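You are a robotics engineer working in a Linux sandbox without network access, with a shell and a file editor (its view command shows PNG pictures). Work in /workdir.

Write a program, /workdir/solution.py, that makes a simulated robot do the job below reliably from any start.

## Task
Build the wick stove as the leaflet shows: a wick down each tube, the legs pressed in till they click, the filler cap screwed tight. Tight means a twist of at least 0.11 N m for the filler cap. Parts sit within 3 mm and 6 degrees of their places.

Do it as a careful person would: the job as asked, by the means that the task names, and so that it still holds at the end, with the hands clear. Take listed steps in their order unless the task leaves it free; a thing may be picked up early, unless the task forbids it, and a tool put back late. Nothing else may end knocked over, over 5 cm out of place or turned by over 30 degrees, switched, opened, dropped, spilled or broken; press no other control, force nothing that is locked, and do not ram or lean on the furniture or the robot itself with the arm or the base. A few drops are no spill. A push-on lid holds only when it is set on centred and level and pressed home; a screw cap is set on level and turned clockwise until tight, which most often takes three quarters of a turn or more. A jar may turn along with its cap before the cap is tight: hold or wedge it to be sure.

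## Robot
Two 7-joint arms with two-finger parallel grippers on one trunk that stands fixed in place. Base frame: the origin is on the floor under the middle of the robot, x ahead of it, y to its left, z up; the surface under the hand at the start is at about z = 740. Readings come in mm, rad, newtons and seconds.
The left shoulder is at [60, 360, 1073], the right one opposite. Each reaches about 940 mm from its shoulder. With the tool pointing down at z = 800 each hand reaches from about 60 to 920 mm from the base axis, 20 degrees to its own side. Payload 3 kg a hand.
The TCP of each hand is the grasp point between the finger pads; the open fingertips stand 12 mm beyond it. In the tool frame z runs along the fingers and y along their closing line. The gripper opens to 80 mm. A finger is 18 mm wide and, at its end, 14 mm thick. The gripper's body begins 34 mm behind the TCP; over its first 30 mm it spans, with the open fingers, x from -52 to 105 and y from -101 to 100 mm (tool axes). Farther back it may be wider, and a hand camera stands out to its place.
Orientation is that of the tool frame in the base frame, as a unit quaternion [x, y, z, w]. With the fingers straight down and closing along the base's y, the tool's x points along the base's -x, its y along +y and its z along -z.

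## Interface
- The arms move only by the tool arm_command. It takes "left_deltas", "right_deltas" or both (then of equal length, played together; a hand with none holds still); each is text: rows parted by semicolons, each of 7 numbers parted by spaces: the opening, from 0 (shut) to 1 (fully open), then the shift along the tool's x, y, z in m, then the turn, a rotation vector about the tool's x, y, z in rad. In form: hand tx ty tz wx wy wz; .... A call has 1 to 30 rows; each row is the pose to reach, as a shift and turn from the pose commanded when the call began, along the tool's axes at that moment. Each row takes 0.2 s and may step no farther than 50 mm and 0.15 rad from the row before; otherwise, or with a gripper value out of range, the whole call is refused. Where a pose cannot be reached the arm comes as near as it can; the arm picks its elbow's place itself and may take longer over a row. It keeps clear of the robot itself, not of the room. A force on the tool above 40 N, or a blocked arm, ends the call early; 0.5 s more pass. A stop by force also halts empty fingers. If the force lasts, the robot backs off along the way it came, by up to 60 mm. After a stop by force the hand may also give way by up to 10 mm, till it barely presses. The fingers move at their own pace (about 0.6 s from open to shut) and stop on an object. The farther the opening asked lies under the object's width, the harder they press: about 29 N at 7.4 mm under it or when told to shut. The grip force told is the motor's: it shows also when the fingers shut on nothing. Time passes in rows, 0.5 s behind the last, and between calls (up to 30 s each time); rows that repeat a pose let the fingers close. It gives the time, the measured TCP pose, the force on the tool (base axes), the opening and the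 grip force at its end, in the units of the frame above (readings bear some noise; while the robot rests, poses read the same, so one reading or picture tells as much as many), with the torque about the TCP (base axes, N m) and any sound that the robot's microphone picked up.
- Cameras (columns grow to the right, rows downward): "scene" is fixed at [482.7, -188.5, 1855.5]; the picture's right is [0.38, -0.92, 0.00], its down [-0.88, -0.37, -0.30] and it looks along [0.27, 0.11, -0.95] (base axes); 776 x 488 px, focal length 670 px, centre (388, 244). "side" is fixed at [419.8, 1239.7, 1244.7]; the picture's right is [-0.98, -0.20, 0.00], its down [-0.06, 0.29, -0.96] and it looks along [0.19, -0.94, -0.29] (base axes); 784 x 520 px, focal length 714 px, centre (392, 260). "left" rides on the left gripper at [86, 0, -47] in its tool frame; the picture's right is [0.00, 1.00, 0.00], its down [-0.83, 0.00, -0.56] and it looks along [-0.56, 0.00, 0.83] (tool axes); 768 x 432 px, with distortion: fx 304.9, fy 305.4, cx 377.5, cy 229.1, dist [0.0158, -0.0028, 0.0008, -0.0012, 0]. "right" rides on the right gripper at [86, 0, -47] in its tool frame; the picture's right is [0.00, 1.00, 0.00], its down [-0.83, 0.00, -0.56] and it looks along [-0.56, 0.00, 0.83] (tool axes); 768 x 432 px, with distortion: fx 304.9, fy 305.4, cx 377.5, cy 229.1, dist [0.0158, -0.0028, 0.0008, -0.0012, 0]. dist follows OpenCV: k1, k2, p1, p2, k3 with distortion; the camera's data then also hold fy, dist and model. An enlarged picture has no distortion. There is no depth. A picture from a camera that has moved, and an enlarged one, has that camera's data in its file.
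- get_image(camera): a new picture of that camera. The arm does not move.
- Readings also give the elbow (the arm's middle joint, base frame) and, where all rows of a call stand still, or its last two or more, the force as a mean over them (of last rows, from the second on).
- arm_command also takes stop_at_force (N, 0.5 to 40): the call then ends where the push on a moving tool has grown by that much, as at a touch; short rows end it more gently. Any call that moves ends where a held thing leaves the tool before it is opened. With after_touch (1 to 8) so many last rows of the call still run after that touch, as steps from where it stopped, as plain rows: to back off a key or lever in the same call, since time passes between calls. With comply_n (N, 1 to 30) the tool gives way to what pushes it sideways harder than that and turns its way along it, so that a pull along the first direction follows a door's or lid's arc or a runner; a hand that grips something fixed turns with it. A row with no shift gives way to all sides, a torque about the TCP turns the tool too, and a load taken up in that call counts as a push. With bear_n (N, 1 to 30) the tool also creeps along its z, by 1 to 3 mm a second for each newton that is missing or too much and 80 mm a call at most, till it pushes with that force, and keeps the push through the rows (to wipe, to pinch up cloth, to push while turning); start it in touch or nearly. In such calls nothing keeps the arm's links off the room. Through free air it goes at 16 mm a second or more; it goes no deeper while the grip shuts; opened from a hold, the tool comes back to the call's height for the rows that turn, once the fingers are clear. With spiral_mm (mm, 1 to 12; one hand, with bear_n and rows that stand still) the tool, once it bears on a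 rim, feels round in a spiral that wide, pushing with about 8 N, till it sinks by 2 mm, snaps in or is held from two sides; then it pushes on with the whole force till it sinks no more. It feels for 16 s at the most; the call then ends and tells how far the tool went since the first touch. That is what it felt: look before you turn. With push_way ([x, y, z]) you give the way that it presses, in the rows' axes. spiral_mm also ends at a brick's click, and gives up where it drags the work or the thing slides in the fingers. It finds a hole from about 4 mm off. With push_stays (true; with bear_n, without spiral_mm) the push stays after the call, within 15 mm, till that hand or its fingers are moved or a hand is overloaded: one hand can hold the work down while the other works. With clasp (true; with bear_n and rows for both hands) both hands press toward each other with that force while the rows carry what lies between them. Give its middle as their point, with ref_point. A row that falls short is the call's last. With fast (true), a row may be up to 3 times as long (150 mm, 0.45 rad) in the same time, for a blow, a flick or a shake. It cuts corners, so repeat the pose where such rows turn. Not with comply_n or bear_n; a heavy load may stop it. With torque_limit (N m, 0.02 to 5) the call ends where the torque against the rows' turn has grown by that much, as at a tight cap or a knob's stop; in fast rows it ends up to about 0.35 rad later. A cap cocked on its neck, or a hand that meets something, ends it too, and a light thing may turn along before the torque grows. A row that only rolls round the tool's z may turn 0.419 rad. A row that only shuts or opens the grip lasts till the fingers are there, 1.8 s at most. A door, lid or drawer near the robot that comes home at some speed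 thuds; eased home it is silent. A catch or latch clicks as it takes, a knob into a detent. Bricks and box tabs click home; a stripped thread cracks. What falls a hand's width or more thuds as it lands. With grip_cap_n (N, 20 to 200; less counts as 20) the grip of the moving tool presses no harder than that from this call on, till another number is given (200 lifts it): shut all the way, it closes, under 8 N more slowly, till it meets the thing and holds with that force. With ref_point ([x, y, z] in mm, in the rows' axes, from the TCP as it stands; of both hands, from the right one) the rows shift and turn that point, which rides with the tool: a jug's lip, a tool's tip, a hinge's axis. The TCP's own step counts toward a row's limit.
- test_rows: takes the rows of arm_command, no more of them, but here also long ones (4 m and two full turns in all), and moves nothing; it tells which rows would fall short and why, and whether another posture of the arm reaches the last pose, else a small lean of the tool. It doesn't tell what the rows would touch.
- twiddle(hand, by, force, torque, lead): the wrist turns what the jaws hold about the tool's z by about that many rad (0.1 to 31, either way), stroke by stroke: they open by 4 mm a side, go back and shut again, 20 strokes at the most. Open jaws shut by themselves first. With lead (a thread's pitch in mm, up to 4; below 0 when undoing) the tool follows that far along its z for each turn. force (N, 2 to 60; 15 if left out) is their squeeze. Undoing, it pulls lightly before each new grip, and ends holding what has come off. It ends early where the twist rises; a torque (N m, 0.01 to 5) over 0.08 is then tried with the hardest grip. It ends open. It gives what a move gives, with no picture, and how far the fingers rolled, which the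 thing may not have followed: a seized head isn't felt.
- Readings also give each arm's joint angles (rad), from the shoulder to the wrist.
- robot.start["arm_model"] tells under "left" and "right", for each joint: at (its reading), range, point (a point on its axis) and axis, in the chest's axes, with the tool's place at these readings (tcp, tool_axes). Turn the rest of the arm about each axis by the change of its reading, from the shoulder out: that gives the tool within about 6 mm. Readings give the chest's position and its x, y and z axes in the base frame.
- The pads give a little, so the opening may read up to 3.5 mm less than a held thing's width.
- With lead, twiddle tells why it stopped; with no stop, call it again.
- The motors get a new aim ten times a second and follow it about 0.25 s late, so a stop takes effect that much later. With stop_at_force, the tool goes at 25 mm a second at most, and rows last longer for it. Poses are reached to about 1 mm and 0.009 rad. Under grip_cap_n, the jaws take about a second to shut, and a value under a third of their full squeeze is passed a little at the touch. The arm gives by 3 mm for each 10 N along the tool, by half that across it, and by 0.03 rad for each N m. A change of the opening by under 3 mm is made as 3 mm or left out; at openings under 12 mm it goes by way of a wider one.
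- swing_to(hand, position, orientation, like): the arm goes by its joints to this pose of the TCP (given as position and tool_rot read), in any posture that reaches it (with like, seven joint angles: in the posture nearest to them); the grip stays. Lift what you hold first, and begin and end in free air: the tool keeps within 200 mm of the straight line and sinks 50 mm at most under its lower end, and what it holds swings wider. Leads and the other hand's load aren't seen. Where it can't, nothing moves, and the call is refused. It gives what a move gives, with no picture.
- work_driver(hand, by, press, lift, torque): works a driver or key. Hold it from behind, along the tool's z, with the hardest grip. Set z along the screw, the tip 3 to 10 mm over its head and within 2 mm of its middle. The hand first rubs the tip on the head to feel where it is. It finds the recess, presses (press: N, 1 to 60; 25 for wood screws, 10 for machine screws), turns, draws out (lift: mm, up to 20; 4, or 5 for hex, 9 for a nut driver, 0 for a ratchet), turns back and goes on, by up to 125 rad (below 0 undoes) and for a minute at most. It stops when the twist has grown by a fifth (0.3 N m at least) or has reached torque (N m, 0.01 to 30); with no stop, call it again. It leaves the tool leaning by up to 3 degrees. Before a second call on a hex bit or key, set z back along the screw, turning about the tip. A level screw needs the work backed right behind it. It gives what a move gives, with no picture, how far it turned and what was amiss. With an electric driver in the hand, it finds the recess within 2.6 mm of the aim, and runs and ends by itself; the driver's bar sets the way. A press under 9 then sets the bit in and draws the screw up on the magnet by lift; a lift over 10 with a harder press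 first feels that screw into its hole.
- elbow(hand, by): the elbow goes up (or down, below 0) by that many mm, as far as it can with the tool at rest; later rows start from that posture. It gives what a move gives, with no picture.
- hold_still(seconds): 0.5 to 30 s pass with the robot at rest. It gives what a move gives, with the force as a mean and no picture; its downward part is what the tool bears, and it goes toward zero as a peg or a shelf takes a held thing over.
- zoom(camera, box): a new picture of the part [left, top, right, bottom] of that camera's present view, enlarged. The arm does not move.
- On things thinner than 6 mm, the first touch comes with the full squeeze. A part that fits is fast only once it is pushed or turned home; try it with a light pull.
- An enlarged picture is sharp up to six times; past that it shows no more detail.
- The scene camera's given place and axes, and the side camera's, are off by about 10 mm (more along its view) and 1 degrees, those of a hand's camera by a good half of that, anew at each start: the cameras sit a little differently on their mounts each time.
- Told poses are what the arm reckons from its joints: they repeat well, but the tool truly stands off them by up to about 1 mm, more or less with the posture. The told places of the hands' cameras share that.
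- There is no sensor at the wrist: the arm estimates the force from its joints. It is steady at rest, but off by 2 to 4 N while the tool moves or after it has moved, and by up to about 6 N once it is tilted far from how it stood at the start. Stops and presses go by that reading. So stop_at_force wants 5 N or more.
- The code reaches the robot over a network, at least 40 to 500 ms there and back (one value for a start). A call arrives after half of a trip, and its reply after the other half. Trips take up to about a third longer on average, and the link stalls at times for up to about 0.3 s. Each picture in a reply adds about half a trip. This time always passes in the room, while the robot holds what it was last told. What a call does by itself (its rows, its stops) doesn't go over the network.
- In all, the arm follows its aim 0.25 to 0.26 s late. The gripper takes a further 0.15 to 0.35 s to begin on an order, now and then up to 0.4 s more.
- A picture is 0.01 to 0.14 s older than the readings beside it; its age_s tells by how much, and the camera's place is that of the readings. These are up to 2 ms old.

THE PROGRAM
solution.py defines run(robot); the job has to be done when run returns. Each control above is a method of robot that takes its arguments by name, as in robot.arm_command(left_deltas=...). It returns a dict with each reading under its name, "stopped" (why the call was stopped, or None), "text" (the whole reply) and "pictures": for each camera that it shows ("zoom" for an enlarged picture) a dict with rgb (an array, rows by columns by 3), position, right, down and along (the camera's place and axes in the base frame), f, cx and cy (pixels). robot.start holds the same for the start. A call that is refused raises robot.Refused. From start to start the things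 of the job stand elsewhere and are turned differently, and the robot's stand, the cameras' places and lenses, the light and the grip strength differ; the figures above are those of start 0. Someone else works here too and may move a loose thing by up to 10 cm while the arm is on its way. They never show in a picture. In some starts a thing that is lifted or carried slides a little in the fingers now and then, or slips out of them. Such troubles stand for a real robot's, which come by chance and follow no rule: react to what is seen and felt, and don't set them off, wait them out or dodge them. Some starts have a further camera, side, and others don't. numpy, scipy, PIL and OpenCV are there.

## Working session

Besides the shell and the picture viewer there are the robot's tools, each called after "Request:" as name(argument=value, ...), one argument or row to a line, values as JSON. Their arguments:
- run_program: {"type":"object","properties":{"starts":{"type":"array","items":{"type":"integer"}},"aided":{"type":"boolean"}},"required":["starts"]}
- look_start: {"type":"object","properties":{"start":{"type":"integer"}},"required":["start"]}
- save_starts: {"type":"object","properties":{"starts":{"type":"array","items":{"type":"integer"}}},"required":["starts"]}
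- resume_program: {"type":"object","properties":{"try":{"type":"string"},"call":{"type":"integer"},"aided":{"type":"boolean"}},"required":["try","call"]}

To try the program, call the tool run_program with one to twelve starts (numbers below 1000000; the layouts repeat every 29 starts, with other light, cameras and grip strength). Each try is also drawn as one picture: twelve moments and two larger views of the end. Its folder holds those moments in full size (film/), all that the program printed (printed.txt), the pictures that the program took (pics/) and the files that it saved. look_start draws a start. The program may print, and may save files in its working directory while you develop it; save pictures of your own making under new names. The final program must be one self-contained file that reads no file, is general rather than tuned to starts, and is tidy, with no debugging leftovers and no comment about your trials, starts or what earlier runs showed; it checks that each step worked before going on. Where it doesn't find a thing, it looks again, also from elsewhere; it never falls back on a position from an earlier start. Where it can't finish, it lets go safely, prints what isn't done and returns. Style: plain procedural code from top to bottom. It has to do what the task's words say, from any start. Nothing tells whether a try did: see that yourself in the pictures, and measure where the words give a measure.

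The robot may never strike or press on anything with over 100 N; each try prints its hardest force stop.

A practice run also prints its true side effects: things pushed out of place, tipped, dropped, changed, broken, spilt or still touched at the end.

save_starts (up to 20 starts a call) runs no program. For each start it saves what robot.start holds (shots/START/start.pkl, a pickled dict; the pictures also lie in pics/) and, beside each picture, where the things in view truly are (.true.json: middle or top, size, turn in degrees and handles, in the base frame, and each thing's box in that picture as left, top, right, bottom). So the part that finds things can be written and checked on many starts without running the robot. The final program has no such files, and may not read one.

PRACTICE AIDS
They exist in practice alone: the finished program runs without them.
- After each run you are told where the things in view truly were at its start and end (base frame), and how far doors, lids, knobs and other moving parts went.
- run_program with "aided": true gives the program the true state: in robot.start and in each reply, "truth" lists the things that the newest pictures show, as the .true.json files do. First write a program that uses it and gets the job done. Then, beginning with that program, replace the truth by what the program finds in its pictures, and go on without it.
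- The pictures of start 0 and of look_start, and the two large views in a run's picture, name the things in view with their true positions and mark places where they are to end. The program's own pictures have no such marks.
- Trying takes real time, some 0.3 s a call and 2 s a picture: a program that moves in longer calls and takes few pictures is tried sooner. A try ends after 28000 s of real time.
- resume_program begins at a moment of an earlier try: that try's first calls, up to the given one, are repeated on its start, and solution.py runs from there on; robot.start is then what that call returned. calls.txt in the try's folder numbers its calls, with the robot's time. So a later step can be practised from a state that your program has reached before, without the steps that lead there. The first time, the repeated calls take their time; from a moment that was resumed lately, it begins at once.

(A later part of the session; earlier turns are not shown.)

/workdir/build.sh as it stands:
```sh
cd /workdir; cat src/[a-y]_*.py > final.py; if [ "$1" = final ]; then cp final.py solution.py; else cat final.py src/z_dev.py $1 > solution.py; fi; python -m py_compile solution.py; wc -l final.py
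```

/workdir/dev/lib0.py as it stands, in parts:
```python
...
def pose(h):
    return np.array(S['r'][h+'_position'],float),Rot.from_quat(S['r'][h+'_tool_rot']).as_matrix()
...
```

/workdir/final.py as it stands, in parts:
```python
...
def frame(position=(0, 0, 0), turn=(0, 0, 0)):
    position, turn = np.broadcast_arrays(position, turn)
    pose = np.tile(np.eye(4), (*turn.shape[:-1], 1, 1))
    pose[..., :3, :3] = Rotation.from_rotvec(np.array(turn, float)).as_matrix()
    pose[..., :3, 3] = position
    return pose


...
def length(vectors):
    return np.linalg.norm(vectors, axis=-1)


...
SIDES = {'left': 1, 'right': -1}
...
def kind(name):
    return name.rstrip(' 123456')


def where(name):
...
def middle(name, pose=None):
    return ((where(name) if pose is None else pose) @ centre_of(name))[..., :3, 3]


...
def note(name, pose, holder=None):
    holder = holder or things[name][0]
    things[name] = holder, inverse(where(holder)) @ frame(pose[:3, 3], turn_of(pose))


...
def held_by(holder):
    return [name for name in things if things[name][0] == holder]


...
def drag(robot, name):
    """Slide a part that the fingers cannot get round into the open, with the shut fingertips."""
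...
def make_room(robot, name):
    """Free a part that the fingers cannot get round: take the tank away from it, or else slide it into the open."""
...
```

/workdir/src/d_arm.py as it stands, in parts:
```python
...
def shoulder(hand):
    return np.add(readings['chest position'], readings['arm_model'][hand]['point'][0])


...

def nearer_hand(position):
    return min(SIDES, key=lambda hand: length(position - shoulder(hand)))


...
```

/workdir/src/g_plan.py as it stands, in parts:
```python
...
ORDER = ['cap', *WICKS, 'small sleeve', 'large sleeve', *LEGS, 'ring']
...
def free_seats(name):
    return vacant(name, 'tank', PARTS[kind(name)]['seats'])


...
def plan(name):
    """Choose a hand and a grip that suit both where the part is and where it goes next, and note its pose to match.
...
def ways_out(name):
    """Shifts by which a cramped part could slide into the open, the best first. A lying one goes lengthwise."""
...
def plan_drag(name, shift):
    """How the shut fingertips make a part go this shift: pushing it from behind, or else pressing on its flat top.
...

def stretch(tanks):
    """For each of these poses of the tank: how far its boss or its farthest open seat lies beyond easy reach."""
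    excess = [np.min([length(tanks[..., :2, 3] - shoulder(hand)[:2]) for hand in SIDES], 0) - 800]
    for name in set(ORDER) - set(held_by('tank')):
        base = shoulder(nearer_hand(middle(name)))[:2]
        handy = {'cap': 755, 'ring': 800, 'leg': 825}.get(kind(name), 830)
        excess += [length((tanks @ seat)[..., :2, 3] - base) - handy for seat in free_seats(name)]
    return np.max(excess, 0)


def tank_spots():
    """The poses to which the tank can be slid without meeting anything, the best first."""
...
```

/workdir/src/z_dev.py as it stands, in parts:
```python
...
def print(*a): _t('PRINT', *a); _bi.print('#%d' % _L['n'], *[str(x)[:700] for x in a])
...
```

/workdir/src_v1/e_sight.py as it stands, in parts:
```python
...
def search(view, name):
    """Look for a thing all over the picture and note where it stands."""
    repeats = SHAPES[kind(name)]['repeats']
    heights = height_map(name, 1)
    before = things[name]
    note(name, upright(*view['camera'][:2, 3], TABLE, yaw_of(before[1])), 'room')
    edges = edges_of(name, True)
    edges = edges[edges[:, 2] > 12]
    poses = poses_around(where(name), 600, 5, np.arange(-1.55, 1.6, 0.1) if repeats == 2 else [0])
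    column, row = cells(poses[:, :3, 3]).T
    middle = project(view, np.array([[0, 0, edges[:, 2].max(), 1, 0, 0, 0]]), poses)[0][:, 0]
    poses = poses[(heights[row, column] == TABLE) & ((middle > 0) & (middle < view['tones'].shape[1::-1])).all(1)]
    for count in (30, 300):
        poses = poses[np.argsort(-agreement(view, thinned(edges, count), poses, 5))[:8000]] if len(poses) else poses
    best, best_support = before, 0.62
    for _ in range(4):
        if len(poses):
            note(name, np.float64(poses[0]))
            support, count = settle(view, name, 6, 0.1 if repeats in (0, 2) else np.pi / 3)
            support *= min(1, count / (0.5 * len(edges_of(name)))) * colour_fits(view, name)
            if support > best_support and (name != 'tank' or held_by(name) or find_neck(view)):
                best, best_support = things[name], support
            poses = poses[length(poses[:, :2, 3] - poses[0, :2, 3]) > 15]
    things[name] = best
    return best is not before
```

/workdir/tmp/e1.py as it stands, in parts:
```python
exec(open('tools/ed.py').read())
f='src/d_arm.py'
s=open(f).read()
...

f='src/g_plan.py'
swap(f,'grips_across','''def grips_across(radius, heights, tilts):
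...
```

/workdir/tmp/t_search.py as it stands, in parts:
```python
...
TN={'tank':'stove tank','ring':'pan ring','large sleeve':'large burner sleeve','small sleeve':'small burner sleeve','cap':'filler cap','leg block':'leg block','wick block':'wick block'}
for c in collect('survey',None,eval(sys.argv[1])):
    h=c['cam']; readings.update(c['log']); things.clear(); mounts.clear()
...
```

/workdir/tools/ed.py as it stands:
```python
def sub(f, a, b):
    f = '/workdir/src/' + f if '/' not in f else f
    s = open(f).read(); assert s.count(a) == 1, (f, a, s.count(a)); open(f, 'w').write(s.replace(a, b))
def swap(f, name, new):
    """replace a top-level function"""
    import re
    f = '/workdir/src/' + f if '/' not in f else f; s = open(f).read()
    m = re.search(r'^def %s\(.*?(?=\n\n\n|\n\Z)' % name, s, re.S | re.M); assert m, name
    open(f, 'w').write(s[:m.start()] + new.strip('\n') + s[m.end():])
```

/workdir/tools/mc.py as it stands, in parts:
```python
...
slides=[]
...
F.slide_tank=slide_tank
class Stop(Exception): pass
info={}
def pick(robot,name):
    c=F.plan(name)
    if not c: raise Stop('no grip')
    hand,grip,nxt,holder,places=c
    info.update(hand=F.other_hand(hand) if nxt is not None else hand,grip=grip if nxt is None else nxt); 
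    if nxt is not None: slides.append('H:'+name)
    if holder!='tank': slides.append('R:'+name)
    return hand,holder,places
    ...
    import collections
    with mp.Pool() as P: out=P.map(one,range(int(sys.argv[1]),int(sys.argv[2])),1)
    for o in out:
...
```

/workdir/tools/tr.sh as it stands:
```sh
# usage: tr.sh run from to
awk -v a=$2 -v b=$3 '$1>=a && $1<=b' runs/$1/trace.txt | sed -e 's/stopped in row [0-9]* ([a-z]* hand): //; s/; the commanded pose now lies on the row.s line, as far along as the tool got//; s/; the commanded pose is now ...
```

```bash
cd /workdir && python - <<'E'
exec(open('tools/ed.py').read())
swap('g_plan.py','stretch','''
def stretch(tanks):
    """For each of these poses of the tank: how far its boss or its farthest open seat lies beyond easy reach."""
    excess = [arm_length(SIDES, tanks) - 800]
    for name in set(ORDER) - set(held_by('tank')):
        hands = [hand for hand in SIDES if hand == nearer_hand(middle(name))
                 or middle(name)[1] * SIDES[hand] > -150 and arm_length([hand], where(name)) < 780]
        handy = {'cap': 755, 'ring': 800, 'leg': 825}.get(kind(name), 830)
        excess += [arm_length(hands, tanks @ seat) - handy for seat in free_seats(name)]
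    return np.max(excess, 0)
''')
sub('d_arm.py','''def nearer_hand(position):''','''def arm_length(hands, poses):
    """How far out the nearest of these hands has to go to each pose."""
    return np.min([length(poses[..., :2, 3] - shoulder(hand)[:2]) for hand in hands], 0)


def nearer_hand(position):''')
sub('tools/mc.py','''    if not c: raise Stop('no grip')
''','''    for _ in range(4):
        if not c:
            F.make_room(None,name); F.note(name,F.where(name),'room'); c=F.plan(name)
    if not c: raise Stop('no grip')
''')
sub('tools/mc.py','''class Stop''','''def drag(robot,name):
    for shift in F.ways_out(name)[:30]:
        if F.plan_drag(name,shift): F.note(name,F.frame(shift)@F.where(name)); slides.append('D:'+name); return
    raise Stop('no drag')
F.drag=drag
class Stop''')
sub('tools/mc.py',"range(int(sys.argv[1]),int(sys.argv[2]))","eval(sys.argv[1])")
E
bash build.sh; time python tools/mc.py "[10,25,30,39,52,67,82,112,145,150,155,157,186,217,240,261,262]"
```

```text
1465 final.py
(155, False, 'no seat', 'wick 6', [648.0, 319.0, 778.0], 'leg block', [823.0, 67.0], [833.0, 17.0], ['B0', 'R:wick 6', 'R:wick 6', 'R:wick 6'])
16 of 17 [('B0', 22), ('D:cap', 8), ('B1', 4), ('R:cap', 1)] steep/try 1.69
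real	0m44.700s
user	1m20.916s
sys	0m4.811s
```

```bash
cd /workdir && time python tools/mc.py "list(range(300,500))+list(range(7,900,15))"
```

```text
260 of 260 [('B0', 284), ('B1', 13), ('S10', 12), ('S0', 10), ('D:cap', 7), ('B2', 6), ('B4', 4), ('B6', 2), ('S9', 1)] steep/try 1.12
real	7m41.406s
user	14m33.279s
sys	0m39.029s
```

Request:
run_program(
  starts=[94,96,88,89,90,91,92,93],
  aided=true,
)

```text
start 94: the program ran to its end; ended at 124 s after 57 calls; force stops 0; side effects: none; picture: runs/027_start94/film.png
truly, at the start (base frame, mm): stove tank middle [824.0, 74.0, 792.0], turned -97.0 degrees; cotton wick middle [646.0, 381.0, 777.0], turned -95.0 degrees; cotton wick middle [686.0, 378.0, 777.0], turned -95.0 degrees; cotton wick middle [642.0, 341.0, 777.0], turned -95.0 degrees; cotton wick middle [682.0, 338.0, 777.0], turned -95.0 degrees; cotton wick middle [639.0, 301.0, 777.0], turned -95.0 degrees; cotton wick middle [679.0, 298.0, 777.0], turned -95.0 degrees; small burner sleeve middle [766.0, 355.0, 776.0], turned 164.0 degrees; large burner sleeve middle [911.0, 340.0, 775.0], turned -120.0 degrees; pan ring middle [815.0, -239.0, 755.0], turned 64.0 degrees; filler cap middle [621.0, 138.0, 751.0], turned 159.0 degrees; stove leg middle [617.0, -16.0, 811.0], turned -91.0 degrees; stove leg middle [616.0, -61.0, 811.0], turned -91.0 degrees; stove leg middle [615.0, -106.0, 811.0], turned -91.0 degrees; leg block middle [616.0, -61.0, 755.0], turned -91.0 degrees
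truly, at the end (base frame, mm): stove tank middle [785.0, 35.0, 792.0], turned -54.0 degrees; cotton wick middle [646.0, 381.0, 777.0], turned -95.0 degrees; cotton wick middle [686.0, 378.0, 777.0], turned -95.0 degrees; cotton wick middle [642.0, 341.0, 777.0], turned -95.0 degrees; cotton wick middle [682.0, 338.0, 777.0], turned -95.0 degrees; cotton wick middle [639.0, 301.0, 777.0], turned -95.0 degrees; cotton wick middle [679.0, 298.0, 777.0], turned -95.0 degrees; small burner sleeve middle [766.0, 355.0, 776.0], turned 164.0 degrees; large burner sleeve middle [911.0, 340.0, 775.0], turned -120.0 degrees; pan ring middle [815.0, -239.0, 755.0], turned 64.0 degrees; filler cap middle [707.0, -22.0, 828.0], turned 159.0 degrees; stove leg middle [617.0, -16.0, 811.0], turned -91.0 degrees; stove leg middle [616.0, -61.0, 811.0], turned -91.0 degrees; stove leg middle [615.0, -106.0, 811.0], turned -91.0 degrees; wick block middle [662.0, 339.0, 753.0], turned -95.0 degrees; leg block middle [616.0, -61.0, 755.0], turned -91.0 degrees
#55 no hand gets at the cap on the tank
#55 no hand gets at the cap on the tank
#55 no hand gets at the cap on the tank
#55 no hand gets at the cap on the tank
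#55 no hand gets at the cap on the tank
#55 no hand gets at the cap on the tank
#55 no hand gets at the cap on the tank
#55 no hand gets at the cap on the tank
#55 no hand gets at the cap on the tank
#55 no hand gets at the cap on the tank
#55 no hand gets at the cap on the tank
#55 no hand gets at the cap on the tank
#57 Not done: cap, wick 1, wick 2, wick 3, wick 4, wick 5, wick 6, small sleeve, large sleeve, leg 1, leg 2, leg 3, ring
#57 cpu 20 s, 15 views

start 96: the program ran to its end; ended at 541 s after 348 calls; force stops 0; side effects: none; picture: runs/027_start96/film.png
truly, at the start (base frame, mm): stove tank middle [805.0, 71.0, 792.0], turned -80.0 degrees; cotton wick middle [677.0, 335.0, 777.0], turned -91.0 degrees; cotton wick middle [716.0, 334.0, 777.0], turned -91.0 degrees; cotton wick middle [676.0, 295.0, 777.0], turned -91.0 degrees; cotton wick middle [716.0, 294.0, 777.0], turned -91.0 degrees; cotton wick middle [675.0, 255.0, 777.0], turned -91.0 degrees; cotton wick middle [715.0, 254.0, 777.0], turned -91.0 degrees; small burner sleeve middle [624.0, 428.0, 776.0], turned -8.0 degrees; large burner sleeve middle [924.0, 309.0, 775.0], turned -12.0 degrees; pan ring middle [847.0, -273.0, 755.0], turned 75.0 degrees; filler cap middle [734.0, -108.0, 751.0], turned 102.0 degrees; stove leg middle [608.0, -163.0, 811.0], turned -106.0 degrees; stove leg middle [596.0, -206.0, 811.0], turned -106.0 degrees; stove leg middle [584.0, -249.0, 811.0], turned -106.0 degrees; leg block middle [596.0, -206.0, 755.0], turned -106.0 degrees; wick block middle [696.0, 294.0, 753.0], turned -91.0 degrees
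truly, at the end (base frame, mm): stove tank middle [697.0, 60.0, 792.0], turned -119.0 degrees; cotton wick middle [738.0, 62.0, 821.0], turned -89.0 degrees; cotton wick middle [677.0, 24.0, 821.0], turned -91.0 degrees; cotton wick middle [718.0, 25.0, 821.0], turned -90.0 degrees; cotton wick middle [656.0, 59.0, 821.0], turned -93.0 degrees; cotton wick middle [675.0, 96.0, 821.0], turned -84.0 degrees; cotton wick middle [716.0, 96.0, 821.0], turned -87.0 degrees; small burner sleeve middle [697.0, 59.0, 871.0], turned -10.0 degrees; large burner sleeve middle [697.0, 60.0, 870.0], turned -7.0 degrees; pan ring middle [696.0, 59.0, 924.0], turned 121.0 degrees; filler cap middle [612.0, 107.0, 823.0], turned 104.0 degrees; stove leg middle [694.0, 155.0, 856.0], turned -107.0 degrees; stove leg middle [780.0, 15.0, 856.0], turned -108.0 degrees; stove leg middle [616.0, 11.0, 856.0], turned -108.0 degrees; wick block middle [696.0, 294.0, 753.0], turned -91.0 degrees; leg block middle [596.0, -206.0, 755.0], turned -106.0 degrees
#348 The stove is built.
#348 cpu 34 s, 93 views

start 88: the program ran to its end; ended at 579 s after 349 calls; force stops 0; side effects: none; picture: runs/027_start88/film.png
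truly, at the start (base frame, mm): stove tank middle [793.0, -55.0, 792.0], turned -92.0 degrees; cotton wick middle [631.0, 194.0, 777.0], turned -76.0 degrees; cotton wick middle [669.0, 204.0, 777.0], turned -76.0 degrees; cotton wick middle [640.0, 156.0, 777.0], turned -76.0 degrees; cotton wick middle [679.0, 165.0, 777.0], turned -76.0 degrees; cotton wick middle [650.0, 117.0, 777.0], turned -76.0 degrees; cotton wick middle [689.0, 126.0, 777.0], turned -76.0 degrees; small burner sleeve middle [659.0, 377.0, 776.0], turned 88.0 degrees; large burner sleeve middle [797.0, 173.0, 775.0], turned -81.0 degrees; pan ring middle [797.0, -365.0, 755.0], turned -73.0 degrees; filler cap middle [602.0, 32.0, 751.0], turned -156.0 degrees; stove leg middle [604.0, -275.0, 811.0], turned -83.0 degrees; stove leg middle [610.0, -320.0, 811.0], turned -83.0 degrees; stove leg middle [615.0, -365.0, 811.0], turned -83.0 degrees; wick block middle [660.0, 160.0, 753.0], turned -76.0 degrees; leg block middle [610.0, -320.0, 755.0], turned -83.0 degrees
truly, at the end (base frame, mm): stove tank middle [698.0, -107.0, 792.0], turned -68.0 degrees; cotton wick middle [724.0, -75.0, 821.0], turned -76.0 degrees; cotton wick middle [683.0, -69.0, 821.0], turned -77.0 degrees; cotton wick middle [658.0, -101.0, 821.0], turned -76.0 degrees; cotton wick middle [673.0, -139.0, 821.0], turned 172.0 degrees; cotton wick middle [713.0, -145.0, 821.0], turned -80.0 degrees; cotton wick middle [739.0, -113.0, 821.0], turned -78.0 degrees; small burner sleeve middle [698.0, -107.0, 871.0], turned 43.0 degrees; large burner sleeve middle [698.0, -106.0, 870.0], turned -81.0 degrees; pan ring middle [697.0, -106.0, 924.0], turned 52.0 degrees; filler cap middle [608.0, -143.0, 823.0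], turned 146.0 degrees; stove leg middle [787.0, -72.0, 856.0], turned -17.0 degrees; stove leg middle [624.0, -48.0, 856.0], turned -77.0 degrees; stove leg middle [685.0, -201.0, 856.0], turned -77.0 degrees; leg block middle [609.0, -320.0, 755.0], turned -83.0 degrees; wick block middle [660.0, 160.0, 753.0], turned -76.0 degrees
#349 The stove is built.
#349 cpu 35 s, 95 views

start 89: the program ran to its end; ended at 635 s after 327 calls; force stops 0; side effects: none; picture: runs/027_start89/film.png
truly, at the start (base frame, mm): stove tank middle [821.0, -12.0, 792.0], turned -98.0 degrees; cotton wick middle [575.0, 209.0, 777.0], turned -93.0 degrees; cotton wick middle [615.0, 207.0, 777.0], turned -93.0 degrees; cotton wick middle [573.0, 169.0, 777.0], turned -93.0 degrees; cotton wick middle [613.0, 167.0, 777.0], turned -93.0 degrees; cotton wick middle [571.0, 129.0, 777.0], turned -93.0 degrees; cotton wick middle [611.0, 127.0, 777.0], turned -93.0 degrees; small burner sleeve middle [700.0, 451.0, 776.0], turned -32.0 degrees; large burner sleeve middle [830.0, 232.0, 775.0], turned -124.0 degrees; pan ring middle [811.0, -387.0, 755.0], turned 147.0 degrees; filler cap middle [591.0, -392.0, 751.0], turned 2.0 degrees; stove leg middle [618.0, -178.0, 811.0], turned -94.0 degrees; stove leg middle [615.0, -223.0, 811.0], turned -94.0 degrees; stove leg middle [613.0, -268.0, 811.0], turned -94.0 degrees; wick block middle [593.0, 168.0, 753.0], turned -93.0 degrees; leg block middle [615.0, -223.0, 755.0], turned -94.0 degrees
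truly, at the end (base frame, mm): stove tank middle [740.0, -34.0, 792.0], turned -122.0 degrees; cotton wick middle [780.0, -36.0, 821.0], turned -90.0 degrees; cotton wick middle [759.0, -71.0, 821.0], turned -87.0 degrees; cotton wick middle [718.0, -69.0, 821.0], turned -170.0 degrees; cotton wick middle [761.0, 0.0, 821.0], turned -89.0 degrees; cotton wick middle [699.0, -34.0, 821.0], turned -90.0 degrees; cotton wick middle [721.0, 2.0, 821.0], turned -90.0 degrees; small burner sleeve middle [740.0, -35.0, 871.0], turned -37.0 degrees; large burner sleeve middle [740.0, -34.0, 870.0], turned -114.0 degrees; pan ring middle [738.0, -35.0, 924.0], turned 118.0 degrees; filler cap middle [658.0, 17.0, 823.0], turned 1.0 degrees; stove leg middle [743.0, 61.0, 856.0], turned -62.0 degrees; stove leg middle [820.0, -85.0, 856.0], turned -23.0 degrees; stove leg middle [656.0, -79.0, 856.0], turned 17.0 degrees; leg block middle [615.0, -223.0, 755.0], turned -94.0 degrees; wick block middle [593.0, 168.0, 753.0], turned -93.0 degrees
#327 The stove is built.
#327 cpu 37 s, 90 views

start 90: the program ran to its end; ended at 608 s after 353 calls; force stops 0; side effects: none; picture: runs/027_start90/film.png
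truly, at the start (base frame, mm): stove tank middle [797.0, 23.0, 792.0], turned -86.0 degrees; cotton wick middle [610.0, 293.0, 777.0], turned -95.0 degrees; cotton wick middle [650.0, 289.0, 777.0], turned -95.0 degrees; cotton wick middle [607.0, 253.0, 777.0], turned -95.0 degrees; cotton wick middle [646.0, 249.0, 777.0], turned -95.0 degrees; cotton wick middle [603.0, 213.0, 777.0], turned -95.0 degrees; cotton wick middle [643.0, 209.0, 777.0], turned -95.0 degrees; small burner sleeve middle [714.0, 389.0, 776.0], turned 152.0 degrees; large burner sleeve middle [882.0, 277.0, 775.0], turned 16.0 degrees; pan ring middle [789.0, -265.0, 755.0], turned 166.0 degrees; filler cap middle [603.0, 96.0, 751.0], turned 116.0 degrees; stove leg middle [603.0, -110.0, 811.0], turned -92.0 degrees; stove leg middle [601.0, -155.0, 811.0], turned -92.0 degrees; stove leg middle [599.0, -200.0, 811.0], turned -92.0 degrees; wick block middle [627.0, 251.0, 753.0], turned -95.0 degrees; leg block middle [601.0, -155.0, 755.0], turned -92.0 degrees
truly, at the end (base frame, mm): stove tank middle [747.0, -10.0, 792.0], turned -121.0 degrees; cotton wick middle [789.0, -11.0, 821.0], turned -92.0 degrees; cotton wick middle [767.0, -46.0, 821.0], turned -91.0 degrees; cotton wick middle [706.0, -9.0, 821.0], turned -90.0 degrees; cotton wick middle [726.0, -46.0, 821.0], turned -89.0 degrees; cotton wick middle [769.0, 25.0, 821.0], turned -90.0 degrees; cotton wick middle [728.0, 25.0, 821.0], turned -92.0 degrees; small burner sleeve middle [747.0, -10.0, 871.0], turned 151.0 degrees; large burner sleeve middle [747.0, -10.0, 870.0], turned 14.0 degrees; pan ring middle [745.0, -12.0, 924.0], turned 119.0 degrees; filler cap middle [664.0, 40.0, 823.0], turned 118.0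 degrees; stove leg middle [749.0, 85.0, 856.0], turned -90.0 degrees; stove leg middle [828.0, -60.0, 856.0], turned 157.0 degrees; stove leg middle [664.0, -56.0, 856.0], turned 17.0 degrees; wick block middle [627.0, 253.0, 753.0], turned -95.0 degrees; leg block middle [601.0, -155.0, 755.0], turned -92.0 degrees
#353 The stove is built.
#353 cpu 32 s, 92 views

start 91: the program ran to its end; ended at 612 s after 406 calls; force stops 0; side effects: none; picture: runs/027_start91/film.png
truly, at the start (base frame, mm): stove tank middle [795.0, -43.0, 792.0], turned -18.0 degrees; cotton wick middle [632.0, 245.0, 777.0], turned -63.0 degrees; cotton wick middle [668.0, 264.0, 777.0], turned -63.0 degrees; cotton wick middle [651.0, 210.0, 777.0], turned -63.0 degrees; cotton wick middle [686.0, 228.0, 777.0], turned -63.0 degrees; cotton wick middle [669.0, 174.0, 777.0], turned -63.0 degrees; cotton wick middle [705.0, 193.0, 777.0], turned -63.0 degrees; small burner sleeve middle [771.0, 405.0, 776.0], turned 21.0 degrees; large burner sleeve middle [910.0, 224.0, 775.0], turned -103.0 degrees; pan ring middle [817.0, -448.0, 755.0], turned 3.0 degrees; filler cap middle [576.0, 36.0, 751.0], turned 41.0 degrees; stove leg middle [648.0, -281.0, 811.0], turned -113.0 degrees; stove leg middle [630.0, -322.0, 811.0], turned -113.0 degrees; stove leg middle [612.0, -364.0, 811.0], turned -113.0 degrees; leg block middle [630.0, -322.0, 755.0], turned -113.0 degrees; wick block middle [668.0, 219.0, 753.0], turned -63.0 degrees
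truly, at the end (base frame, mm): stove tank middle [700.0, -101.0, 792.0], turned -10.0 degrees; cotton wick middle [660.0, -94.0, 821.0], turned -62.0 degrees; cotton wick middle [726.0, -70.0, 821.0], turned -62.0 degrees; cotton wick middle [674.0, -132.0, 821.0], turned -174.0 degrees; cotton wick middle [714.0, -140.0, 821.0], turned -76.0 degrees; cotton wick middle [686.0, -62.0, 821.0], turned -57.0 degrees; cotton wick middle [741.0, -108.0, 821.0], turned -110.0 degrees; small burner sleeve middle [700.0, -101.0, 871.0], turned 22.0 degrees; large burner sleeve middle [700.0, -101.0, 870.0], turned -82.0 degrees; pan ring middle [701.0, -99.0, 924.0], turned -10.0 degrees; filler cap middle [684.0, -197.0, 823.0], turned -108.0 degrees; stove leg middle [774.0, -161.0, 856.0], turned -111.0 degrees; stove leg middle [611.0, -134.0, 856.0], turned -109.0 degrees; stove leg middle [716.0, -7.0, 856.0], turned -111.0 degrees; leg block middle [630.0, -322.0, 755.0], turned -113.0 degrees; wick block middle [669.0, 221.0, 753.0], turned -63.0 degrees
#174 the wick 1 does not go in
#406 The stove is built.
#406 cpu 38 s, 110 views

start 92: the program ran to its end; ended at 589 s after 368 calls; force stops 0; side effects: none; picture: runs/027_start92/film.png
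truly, at the start (base frame, mm): stove tank middle [823.0, 47.0, 792.0], turned -91.0 degrees; cotton wick middle [597.0, 332.0, 777.0], turned -104.0 degrees; cotton wick middle [635.0, 322.0, 777.0], turned -104.0 degrees; cotton wick middle [587.0, 293.0, 777.0], turned -104.0 degrees; cotton wick middle [625.0, 283.0, 777.0], turned -104.0 degrees; cotton wick middle [577.0, 255.0, 777.0], turned -104.0 degrees; cotton wick middle [615.0, 245.0, 777.0], turned -104.0 degrees; small burner sleeve middle [633.0, 408.0, 776.0], turned 98.0 degrees; large burner sleeve middle [908.0, 258.0, 775.0], turned -69.0 degrees; pan ring middle [794.0, -297.0, 755.0], turned 6.0 degrees; filler cap middle [615.0, 95.0, 751.0], turned 129.0 degrees; stove leg middle [620.0, -60.0, 811.0], turned -87.0 degrees; stove leg middle [622.0, -105.0, 811.0], turned -87.0 degrees; stove leg middle [625.0, -150.0, 811.0], turned -87.0 degrees; wick block middle [606.0, 288.0, 753.0], turned -104.0 degrees; leg block middle [622.0, -105.0, 755.0], turned -87.0 degrees
truly, at the end (base frame, mm): stove tank middle [780.0, -14.0, 792.0], turned -122.0 degrees; cotton wick middle [799.0, -51.0, 821.0], turned -104.0 degrees; cotton wick middle [821.0, -16.0, 821.0], turned -104.0 degrees; cotton wick middle [802.0, 21.0, 821.0], turned 176.0 degrees; cotton wick middle [759.0, -49.0, 821.0], turned 106.0 degrees; cotton wick middle [739.0, -13.0, 821.0], turned -99.0 degrees; cotton wick middle [761.0, 22.0, 821.0], turned -103.0 degrees; small burner sleeve middle [780.0, -14.0, 871.0], turned 73.0 degrees; large burner sleeve middle [780.0, -14.0, 870.0], turned -66.0 degrees; pan ring middle [779.0, -12.0, 924.0], turned -2.0 degrees; filler cap middle [697.0, 37.0, 823.0], turned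 88.0 degrees; stove leg middle [696.0, -59.0, 856.0], turned -11.0 degrees; stove leg middle [783.0, 81.0, 856.0], turned -101.0 degrees; stove leg middle [861.0, -64.0, 856.0], turned -72.0 degrees; wick block middle [606.0, 288.0, 753.0], turned -105.0 degrees; leg block middle [622.0, -105.0, 755.0], turned -87.0 degrees
#41 the fingers did not get hold of the tank
#368 The stove is built.
#368 cpu 39 s, 96 views

start 93: the program ran to its end; ended at 614 s after 371 calls; force stops 0; side effects: none; picture: runs/027_start93/film.png
truly, at the start (base frame, mm): stove tank middle [779.0, 65.0, 792.0], turned -92.0 degrees; cotton wick middle [574.0, 328.0, 777.0], turned -93.0 degrees; cotton wick middle [614.0, 325.0, 777.0], turned -93.0 degrees; cotton wick middle [571.0, 288.0, 777.0], turned -93.0 degrees; cotton wick middle [611.0, 285.0, 777.0], turned -93.0 degrees; cotton wick middle [569.0, 248.0, 777.0], turned -93.0 degrees; cotton wick middle [609.0, 245.0, 777.0], turned -93.0 degrees; small burner sleeve middle [898.0, 300.0, 776.0], turned 144.0 degrees; large burner sleeve middle [771.0, 416.0, 775.0], turned -8.0 degrees; pan ring middle [808.0, -213.0, 755.0], turned 5.0 degrees; filler cap middle [547.0, -161.0, 751.0], turned 5.0 degrees; stove leg middle [612.0, -136.0, 811.0], turned -88.0 degrees; stove leg middle [613.0, -181.0, 811.0], turned -88.0 degrees; stove leg middle [615.0, -226.0, 811.0], turned -88.0 degrees; wick block middle [591.0, 287.0, 753.0], turned -93.0 degrees; leg block middle [613.0, -181.0, 755.0], turned -88.0 degrees
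truly, at the end (base frame, mm): stove tank middle [612.0, -54.0, 792.0], turned -178.0 degrees; cotton wick middle [634.0, -88.0, 821.0], turned -78.0 degrees; cotton wick middle [590.0, -18.0, 821.0], turned -117.0 degrees; cotton wick middle [631.0, -18.0, 821.0], turned -175.0 degrees; cotton wick middle [593.0, -89.0, 821.0], turned -170.0 degrees; cotton wick middle [571.0, -55.0, 821.0], turned -175.0 degrees; cotton wick middle [653.0, -52.0, 821.0], turned -115.0 degrees; small burner sleeve middle [613.0, -54.0, 871.0], turned 140.0 degrees; large burner sleeve middle [611.0, -53.0, 870.0], turned -7.0 degrees; pan ring middle [610.0, -52.0, 924.0], turned 62.0 degrees; filler cap middle [608.0, 43.0, 823.0], turned -68.0 degrees; stove leg middle [615.0, -148.0, 856.0], turned -49.0 degrees; stove leg middle [528.0, -9.0, 856.0], turned -49.0 degrees; stove leg middle [692.0, -3.0, 856.0], turned -49.0 degrees; wick block middle [591.0, 287.0, 753.0], turned -93.0 degrees; leg block middle [568.0, -217.0, 755.0], turned -46.0 degrees
#274 the leg 1 was too cramped to grip
#371 The stove is built.
#371 cpu 59 s, 103 views
```

```bash
cd /workdir && python tools/odd.py 027 2>&1 | grep -v "settle" | head -40
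```

```text
027_start91: 125 237.6 measure_held wick 1 0.0 at [684.0, -69.0, 896.0] tilt 1 true-est [1.3, 5.5, 6.5] tilt 1 0s
   132 wick 1/0 set_in/feel [687 -57 885] F[0 0 1] w7.8 stop
   139 wick 1/0 set_in/feel [687 -57 886] F[ 1 -1  2] w7.8 stop
   146 wick 1/0 set_in/feel [688 -60 884] F[0 0 1] w7.8 stop
   153 wick 1/0 set_in/feel [688 -57 885] F[ 0 -1  1] w7.8 stop
   160 wick 1/0 set_in/feel [686 -59 883] F[ 0 -2  0] w7.8 stop
   167 wick 1/0 set_in/feel [688 -60 884] F[0 0 2] w7.8 stop
   174 wick 1/0 set_in/feel [686 -58 884] F[ 0 -1  2] w7.8 stop
027_start94: 
027_start96: 202 wick 5/10 set_in/feel [738  61 882] F[ 1 -1  1] w7.9 stop
```

```bash
cd /workdir && grep -n "search\|slide_tank\|drag\|PRINT\|plan " runs/027_start93/trace.txt | sed 's/q \[[^]]*\]//; s/\.[0-9]\([],]\)/\1/g' | cut -c1-150 | head -70; bash tools/tr.sh 027_start91 118 134
```

```text
5:  5   12.6   search tank 1.0 at [776, 70, 783] tilt 1 true-est [3, -5, 9] tilt 0 1s
33: 33   56.4   search ring 1.0 at [809, -215, 755] tilt 0 true-est [-0, 1, -0] tilt 0 1s
34: 33   56.4   search large sleeve 1.0 at [772, 416, 775] tilt 0 true-est [-0, 0, -0] tilt 0 1s
35: 33   56.4   search leg block 1.0 at [614, -182, 755] tilt 0 true-est [-0, 0, 0] tilt 0 3s
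36: 33   56.4   search wick block 1.0 at [592, 287, 753] tilt 0 true-est [-0, 0, 0] tilt 0 3s
37: 33   56.4   search small sleeve 1.0 at [898, 300, 776] tilt 0 true-est [0, -0, -0] tilt 0 1s
38: 33   56.4   search cap 1.0 at [547, -162, 751] tilt 0 true-est [0, 0, 0] tilt 0 1s
41: 36   67.9 slide_tank/grasp/move l [779, 64, 867] F [0, -0, 1] Mz 0.06 w 64.0 g 0.1  
42: 37   69.7 slide_tank/grasp/feel l [778, 65, 849] F [0, 0, 2] Mz 0.19 w 64.0 g 0.0  
43: 38   71.5 slide_tank/grasp/set_jaws l [778, 65, 849] F [0, 0, 3] Mz 0.18 w 47.5 g 40.6  
44: 39   73.4 bring_tank_near/slide_tank l [697, 25, 849] F [0, -0, -3] Mz -0.01 w 47.7 g 40.8  
45: 40   80.7 bring_tank_near/slide_tank/set_jaws l [698, 25, 849] F [-0, -0, 0] Mz -0.02 w 63.7 g 0.0  
46: 41   82.9 slide_tank/rise/move l [698, 25, 913] F [-1, 1, -1] Mz 0.05 w 63.7 g 0.0  
48: 42   84.3   plan cap right tilt 0  tank [1] 0.2s
126:120  228.9   search tank 1.0 at [612, -54, 792] tilt 0 true-est [0, -0, 0] tilt 0 1s
130:122  232.2   plan wick 1 left tilt 0  tank [-1, 1] 0.2s
151:141  258.3   plan wick 2 left tilt 0  tank [-1, 1] 0.2s
171:159  283.3   plan wick 3 left tilt 0  tank [-1, 1] 0.2s
191:177  308.7   plan wick 4 left tilt 0  tank [-1, 1] 0.2s
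211:195  334.2   plan wick 5 left tilt 0  tank [-1, 1] 0.1s
231:213  358.8   plan wick 6 left tilt 0  tank [-1, 1] 0.1s
251:231  384.0   plan small sleeve left tilt 20  tank [1] 0.1s
271:249  411.5   plan large sleeve left tilt 0  tank [-1, 1] 0.1s
293:270  444.2 drag/travel/move r [612, -136, 942] F [-1, -0, -1] Mz 0.08 w 0.0 g 32.0  
294:271  446.4 drag/travel/move r [612, -136, 918] F [-2, 0, -1] Mz 0.08 w 0.0 g 32.1  
295:272  447.2 make_room/drag/feel r [613, -137, 882] F [-0, 0, -0] Mz 0.14 w 0.0 g 31.8  
296:273  450.4 pick/make_room/drag r [673, -241, 879] F [-0, 2, -1] Mz 0.15 w 0.0 g 31.7  
297:274  456.0 drag/rise/move r [672, -241, 976] F [-1, 0, -3] Mz 0.03 w 0.0 g 31.9  
298:274  457.6 PRINT the leg 1 was too cramped to grip
310:287  471.4   search_fallen leg 1 1.0 at [599, -250, 812] tilt 0 true-est [0, 0, -0] tilt 0 15s
315:295  497.0   search_fallen leg 1 1.0 at [599, -250, 812] tilt 0 true-est [0, -0, -1] tilt 0 7s
317:295  497.0   plan leg 1 right tilt 10  tank [1] 0.1s
337:313  529.9   plan leg 2 right tilt 10  tank [1] 0.1s
340:316  533.5   search leg block 1.0 at [536, -186, 755] tilt 0 true-est [31, -32, 0] tilt 0 2s
341:316  533.5   plan leg 2 right tilt 10  tank [1] 0.1s
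362:335  559.6   plan leg 3 right tilt 20  tank [1] 0.1s
382:353  586.5   plan ring right tilt 0  tank [1] 0.1s
402:371  614.2 PRINT The stove is built.
403:371  614.2 PRINT cpu 59 s, 103 views
118 224.9 pick/grasp/feel l [632,245,796] F [-0,-0,1] w 21.6 g 0.0 
119 228.3 pick/grasp/set_jaws l [632,244,796] F [-0,-0,1] w 7.8 g 39.0 
120 230.4 pick/move l [632,245,826] F [0,-0,-0] w 7.8 g 39.0 
121 231.8 pick/rise/move l [632,246,951] F [1,-1,-0] w 7.8 g 39.1 
122 233.8 measure_held wick 1 1.0 at [633,246,933] tilt 0 true-est [-0,-0,-0] tilt 0 0s
123 233.8 set_in/travel/move l [685,-64,953] F [0,0,0] w 7.8 g 39.2 
124 236.6 set_in/travel/move l [685,-62,920] F [-0,-0,-0] w 7.8 g 39.0 
125 237.6 measure_held wick 1 0.0 at [684,-69,896] tilt 1 true-est [1,5,6] tilt 1 0s
126 237.6 travel/rise/move l [685,-62,958] F [0,-1,0] w 7.8 g 39.0 
127 238.9 set_in/travel/move l [687,-57,958] F [-0,-1,-0] w 7.8 g 39.0 
128 239.6 set_in/travel/move l [688,-56,928] F [-0,-1,0] w 7.8 g 38.9 
129 240.4 measure_held wick 1 1.0 at [686,-62,904] tilt 0 true-est [1,5,5] tilt 1 0s
130 240.4 settle tank [0.89,623] at [701,-101,792] tilt 0 true-est [-0,-0,0] tilt 0 0s
131 240.4 set_in/move l [687,-56,899] F [-0,-0,0] w 7.8 g 39.0 
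132 242.3 set_in/feel l [686,-56,885] F [0,0,1] w 7.8 g 39.1 STOP force
133 244.5 travel/rise/move l [687,-56,958] F [0,-0,-0] w 7.8 g 38.9 
134 245.9 set_in/travel/move l [687,-57,957] F [0,0,0] w 7.8 g 39.0 
```

View /workdir/runs/027_start93/film.png

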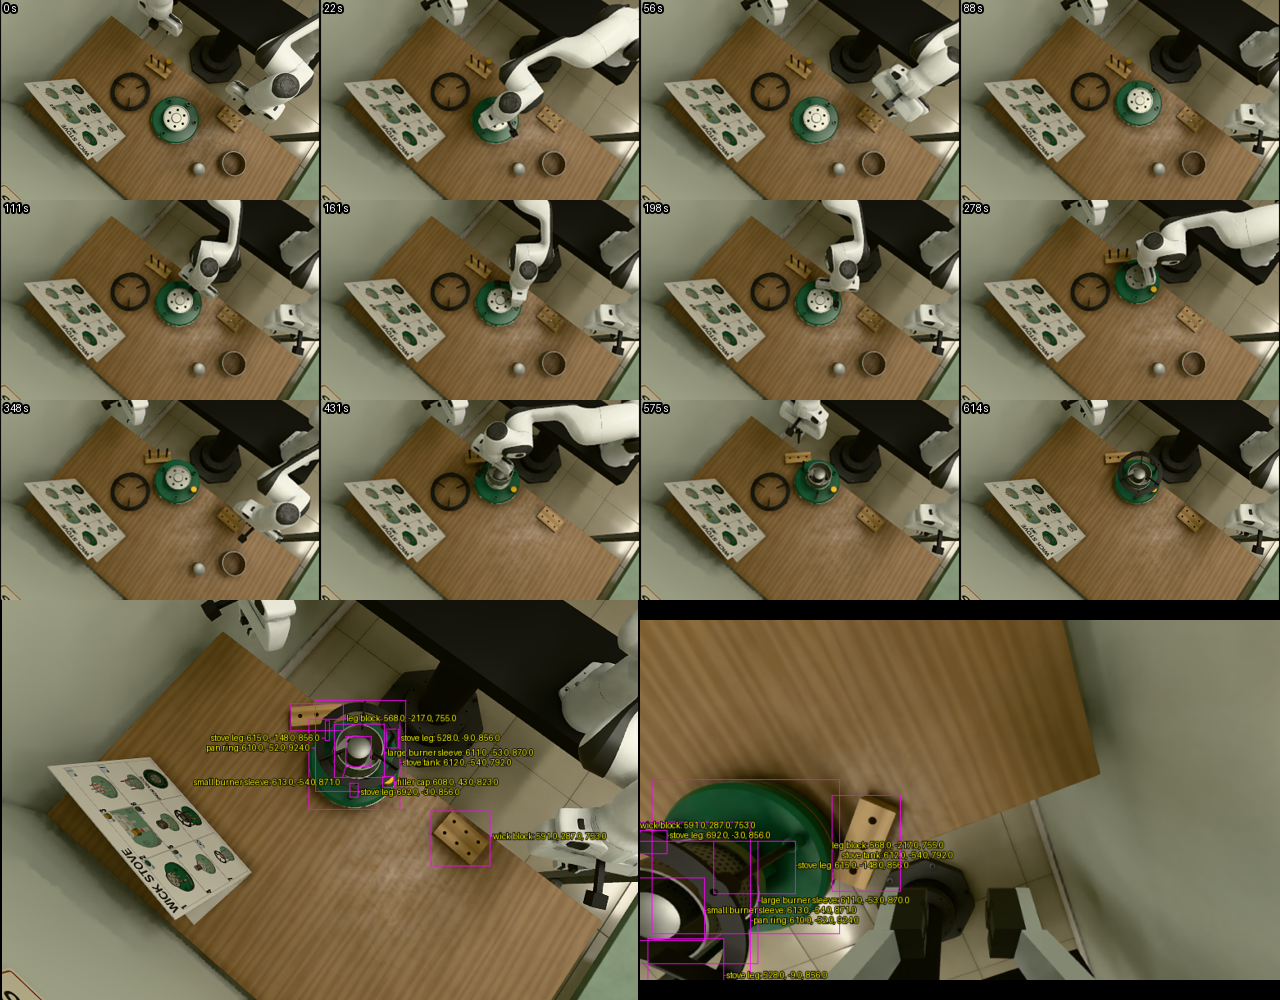

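```bash
cd /workdir && grep "screw_cap" runs/027_start93/trace.txt | cut -c1-260 | sed 's/stopped in row/row/; s/(right hand): the torque.*//' | tail -36
```

```text
 83  165.3 screw_cap/set_jaws r [602.5, 44.0, 834.4] F [-1.4, 0.8, -0.3] Mz 0.05 w 30.9 g 40.6 q [0.3, 0.7, 0.4, 1.7, -0.4, 0.8, -2.8] 
 84  166.7 screw_cap r [602.6, 43.6, 833.5] F [0.1, 0.9, -1.2] Mz -0.04 w 30.9 g 41.4 q [0.5, 0.7, 0.1, 1.7, -0.1, 0.8, -1.4] 
 85  169.7 screw_cap/set_jaws r [602.4, 43.7, 833.3] F [-1.6, 0.2, -1.3] Mz -0.03 w 39.8 g 0.1 q [0.5, 0.7, 0.1, 1.7, -0.1, 0.8, -1.4] 
 86  170.9 screw_cap/move r [602.7, 44.5, 834.3] F [-1.3, 1.3, -0.3] Mz 0.04 w 39.8 g 0.1 q [0.3, 0.8, 0.4, 1.7, -0.4, 0.8, -2.8] 
 87  174.1 screw_cap/set_jaws r [602.2, 43.9, 834.7] F [-1.2, 1.5, 1.4] Mz 0.05 w 30.9 g 41.0 q [0.3, 0.8, 0.4, 1.7, -0.4, 0.8, -2.8] 
 88  175.4 screw_cap r [602.4, 43.8, 834.0] F [-1.5, 0.0, 1.4] Mz 0.05 w 30.9 g 41.6 q [0.5, 0.7, 0.1, 1.7, -0.1, 0.8, -1.4] 
 89  178.6 screw_cap/set_jaws r [602.5, 43.9, 832.8] F [-1.0, 0.7, -1.2] Mz 0.03 w 39.8 g 0.1 q [0.5, 0.7, 0.1, 1.7, -0.1, 0.8, -1.4] 
 90  180.0 screw_cap/move r [602.7, 44.1, 834.2] F [-2.7, 1.4, 0.0] Mz -0.12 w 39.8 g 0.0 q [0.3, 0.7, 0.4, 1.7, -0.4, 0.8, -2.8] 
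 91  183.3 screw_cap/set_jaws r [602.6, 44.0, 834.2] F [-2.9, 1.5, -0.2] Mz -0.11 w 30.9 g 40.8 q [0.3, 0.7, 0.4, 1.7, -0.4, 0.8, -2.8] 
 92  184.7 screw_cap r [602.6, 44.0, 834.1] F [-2.1, 0.2, -1.6] Mz 0.04 w 30.9 g 41.0 q [0.3, 0.7, 0.4, 1.7, -0.4, 0.8, -2.7] STOP row 3 
 93  185.9 screw_cap/set_jaws r [602.6, 43.9, 834.1] F [-2.2, 0.3, -1.9] Mz 0.03 w 39.8 g 0.0 q [0.3, 0.7, 0.4, 1.7, -0.4, 0.8, -2.7] 
 94  187.1 screw_cap/move r [602.7, 44.1, 834.2] F [-2.4, -0.1, -1.4] Mz 0.06 w 39.8 g 0.0 q [0.3, 0.7, 0.4, 1.7, -0.4, 0.8, -2.8] 
 95  188.1 screw_cap/set_jaws r [602.8, 44.1, 834.2] F [-2.6, 0.1, -1.5] Mz 0.06 w 30.7 g 40.8 q [0.3, 0.7, 0.4, 1.7, -0.4, 0.8, -2.8] 
 96  189.5 screw_cap r [602.7, 43.3, 833.7] F [-1.0, -0.1, -0.8] Mz -0.01 w 30.7 g 40.5 q [0.5, 0.7, 0.1, 1.7, -0.1, 0.8, -1.4] 
 97  192.5 screw_cap/set_jaws r [602.6, 43.2, 833.7] F [-1.2, -0.1, -0.9] Mz 0.02 w 40.6 g 0.0 q [0.5, 0.7, 0.1, 1.7, -0.1, 0.8, -1.4] 
 98  193.9 screw_cap/move r [603.6, 44.2, 834.1] F [-1.0, 0.7, -1.5] Mz -0.05 w 40.6 g 0.2 q [0.3, 0.8, 0.4, 1.7, -0.4, 0.8, -2.8] 
 99  197.1 screw_cap/set_jaws r [603.3, 44.3, 834.1] F [-1.5, 0.9, -1.2] Mz -0.07 w 30.7 g 41.4 q [0.3, 0.8, 0.4, 1.7, -0.4, 0.8, -2.8] 
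100  198.3 screw_cap r [602.6, 44.6, 833.5] F [-1.4, 0.4, -0.3] Mz -0.05 w 30.7 g 41.4 q [0.4, 0.7, 0.2, 1.7, -0.2, 0.8, -1.8] STOP row 10 
101  202.0 screw_cap/set_jaws r [602.6, 44.6, 833.5] F [-1.3, -0.2, -0.6] Mz 0.02 w 40.6 g 0.0 q [0.4, 0.7, 0.2, 1.7, -0.2, 0.8, -1.8] 
102  203.4 screw_cap/move r [603.1, 43.9, 834.0] F [-1.5, -0.8, -1.1] Mz 0.19 w 40.6 g 0.1 q [0.2, 0.8, 0.5, 1.7, -0.4, 0.8, -2.8] 
103  205.8 screw_cap/set_jaws r [602.6, 44.3, 834.0] F [-2.7, -0.4, -0.8] Mz 0.26 w 30.6 g 41.4 q [0.2, 0.8, 0.5, 1.7, -0.4, 0.8, -2.8] 
104  207.2 screw_cap r [603.0, 43.1, 833.8] F [0.0, -0.4, -0.3] Mz 0.21 w 30.6 g 40.6 q [0.5, 0.7, 0.2, 1.7, -0.2, 0.8, -1.4] 
105  210.3 screw_cap/set_jaws r [602.4, 43.9, 833.8] F [-0.6, -0.8, 0.1] Mz 0.11 w 40.6 g 0.0 q [0.5, 0.7, 0.2, 1.7, -0.2, 0.8, -1.4] 
106  211.7 screw_cap/move r [603.5, 42.8, 834.8] F [-4.0, -2.0, 1.2] Mz -0.26 w 40.6 g 0.6 q [0.3, 0.7, 0.4, 1.7, -0.4, 0.8, -2.8] 
107  214.9 screw_cap/set_jaws r [603.9, 42.2, 834.9] F [-0.8, -2.1, 1.3] Mz -0.1 w 30.7 g 40.7 q [0.3, 0.7, 0.4, 1.7, -0.4, 0.8, -2.8] 
108  216.3 screw_cap r [603.0, 43.1, 834.8] F [-2.2, 1.0, -0.2] Mz -0.14 w 30.7 g 41.0 q [0.3, 0.7, 0.4, 1.7, -0.4, 0.8, -2.8] STOP row 2 
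109  217.2 screw_cap/set_jaws r [603.4, 43.5, 836.0] F [-1.8, 3.4, 0.7] Mz -0.23 w 40.3 g 0.0 q [0.3, 0.7, 0.4, 1.7, -0.4, 0.8, -2.8] 
110  218.3 screw_cap/move r [603.1, 43.5, 836.4] F [-2.3, 2.2, 4.8] Mz -0.11 w 40.3 g 0.1 q [0.3, 0.7, 0.4, 1.7, -0.4, 0.8, -2.8] 
111  219.1 screw_cap/set_jaws r [603.9, 42.6, 835.9] F [-2.9, -0.2, 5.4] Mz 0.11 w 30.7 g 41.0 q [0.2, 0.7, 0.4, 1.7, -0.4, 0.8, -2.8] 
112  220.5 screw_cap r [604.3, 42.2, 835.7] F [-0.8, -0.2, -0.2] Mz -0.15 w 30.7 g 40.7 q [0.3, 0.7, 0.4, 1.7, -0.4, 0.8, -2.7] STOP row 3 
113  221.6 screw_cap/set_jaws r [603.5, 43.3, 836.2] F [-1.7, 3.6, -0.2] Mz 0.11 w 39.7 g 0.0 q [0.3, 0.7, 0.4, 1.7, -0.4, 0.8, -2.7] 
114  223.0 screw_cap/move r [603.7, 43.3, 833.5] F [-1.1, 3.4, -0.7] Mz 0.14 w 39.7 g 0.0 q [0.2, 0.8, 0.5, 1.7, -0.4, 0.8, -2.8] 
115  223.8 screw_cap/set_jaws r [604.3, 42.2, 833.4] F [0.3, -1.4, 0.6] Mz 0.04 w 30.6 g 41.3 q [0.2, 0.8, 0.5, 1.7, -0.4, 0.8, -2.8] 
116  225.2 screw_cap r [604.3, 43.2, 833.7] F [-0.2, 0.6, -1.6] Mz 0.04 w 30.7 g 41.1 q [0.3, 0.8, 0.4, 1.7, -0.4, 0.8, -2.8] STOP row 2 
117  226.1 screw_cap/set_jaws r [603.5, 44.2, 834.4] F [-3.4, 4.3, -0.3] Mz -0.08 w 39.4 g 0.0 q [0.3, 0.8, 0.4, 1.7, -0.4, 0.8, -2.8] 
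118  227.3 screw_cap/rise/move r [604.0, 42.4, 913.6] F [-0.4, 1.0, -1.1] Mz -0.04 w 39.7 g 0.1 q [0.2, 0.6, 0.5, 1.7, -0.4, 0.9, -2.8] 
```

```bash
cd /workdir && cat > solution.py <<'E'
import numpy as np
def run(robot):
    h='right' if robot.start['right_width']<50 else 'left'
    def cmd(rows,**k): return robot.arm_command(**{h+'_deltas':';'.join('%g 0 0 0 0 0 %.4f'%r for r in rows)},**k)
    def tr():
        T=robot.get_image(camera=h)['truth']; return [(t['name'][-4:],t['yaw']) for t in T if t['name'] in ('filler cap','stove tank')]
    print(tr())
    for cap,lim in ((20,.25),(20,.25),(20,.25),(20,.2),(20,.2),(20,5),(22,5),(24,5),(27,5),(30,5),(34,5),(200,5)):
        r=cmd([(0,0)]*2,grip_cap_n=cap); q=r[h+'_joint angles'][6]; g=r[h+'_grasp_force'],r[h+'_width'],r[h+'_moment'][2]
        r=cmd([(0,a) for a in (.13,.26,.39)],torque_limit=lim); d=r[h+'_joint angles'][6]-q
        print(cap,lim,g,r[h+'_grasp_force'],'rolled %.0f deg'%np.degrees(d),bool(r['stopped']),end=' ')
        cmd([(.5,0)]*2); print(tr())
        cmd([(.5,-a) for a in np.linspace(0,d,4)[1:]])
E
for r in 023_start66 023_start59; do grep "screw_cap" runs/$r/trace.txt | tail -3 | cut -c1-120; done
```

```text
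114  229.7 screw_cap l [600.7, 32.5, 833.9] F [-1.4, 0.7, -0.5] Mz -0.44 w 30.8 g 42.2 q [0.7, 0.6, -0.2, 1.9, 0.2, 0.7,
115  230.7 screw_cap/set_jaws l [600.7, 32.6, 833.9] F [-1.7, 0.4, -0.5] Mz -0.34 w 40.6 g 0.1 q [0.7, 0.6, -0.2, 1.9, 0
116  232.1 screw_cap/rise/move l [600.6, 33.1, 913.9] F [-0.5, 0.6, 1.5] Mz -0.37 w 40.6 g 0.1 q [0.8, 0.4, -0.2, 1.9, 0
103  227.7 screw_cap l [599.8, -129.0, 833.7] F [1.1, -0.5, 0.8] Mz -0.09 w 30.9 g 41.6 q [0.7, 0.8, 0.1, 1.4, -0.1, 0.9
104  228.8 screw_cap/set_jaws l [599.8, -129.0, 833.7] F [1.0, -0.9, 0.6] Mz -0.02 w 39.8 g 0.1 q [0.7, 0.8, 0.1, 1.4, -
105  230.2 screw_cap/rise/move l [599.8, -129.3, 914.0] F [1.6, 0.1, 0.6] Mz -0.07 w 39.8 g 0.0 q [0.7, 0.7, 0.1, 1.4, -
```

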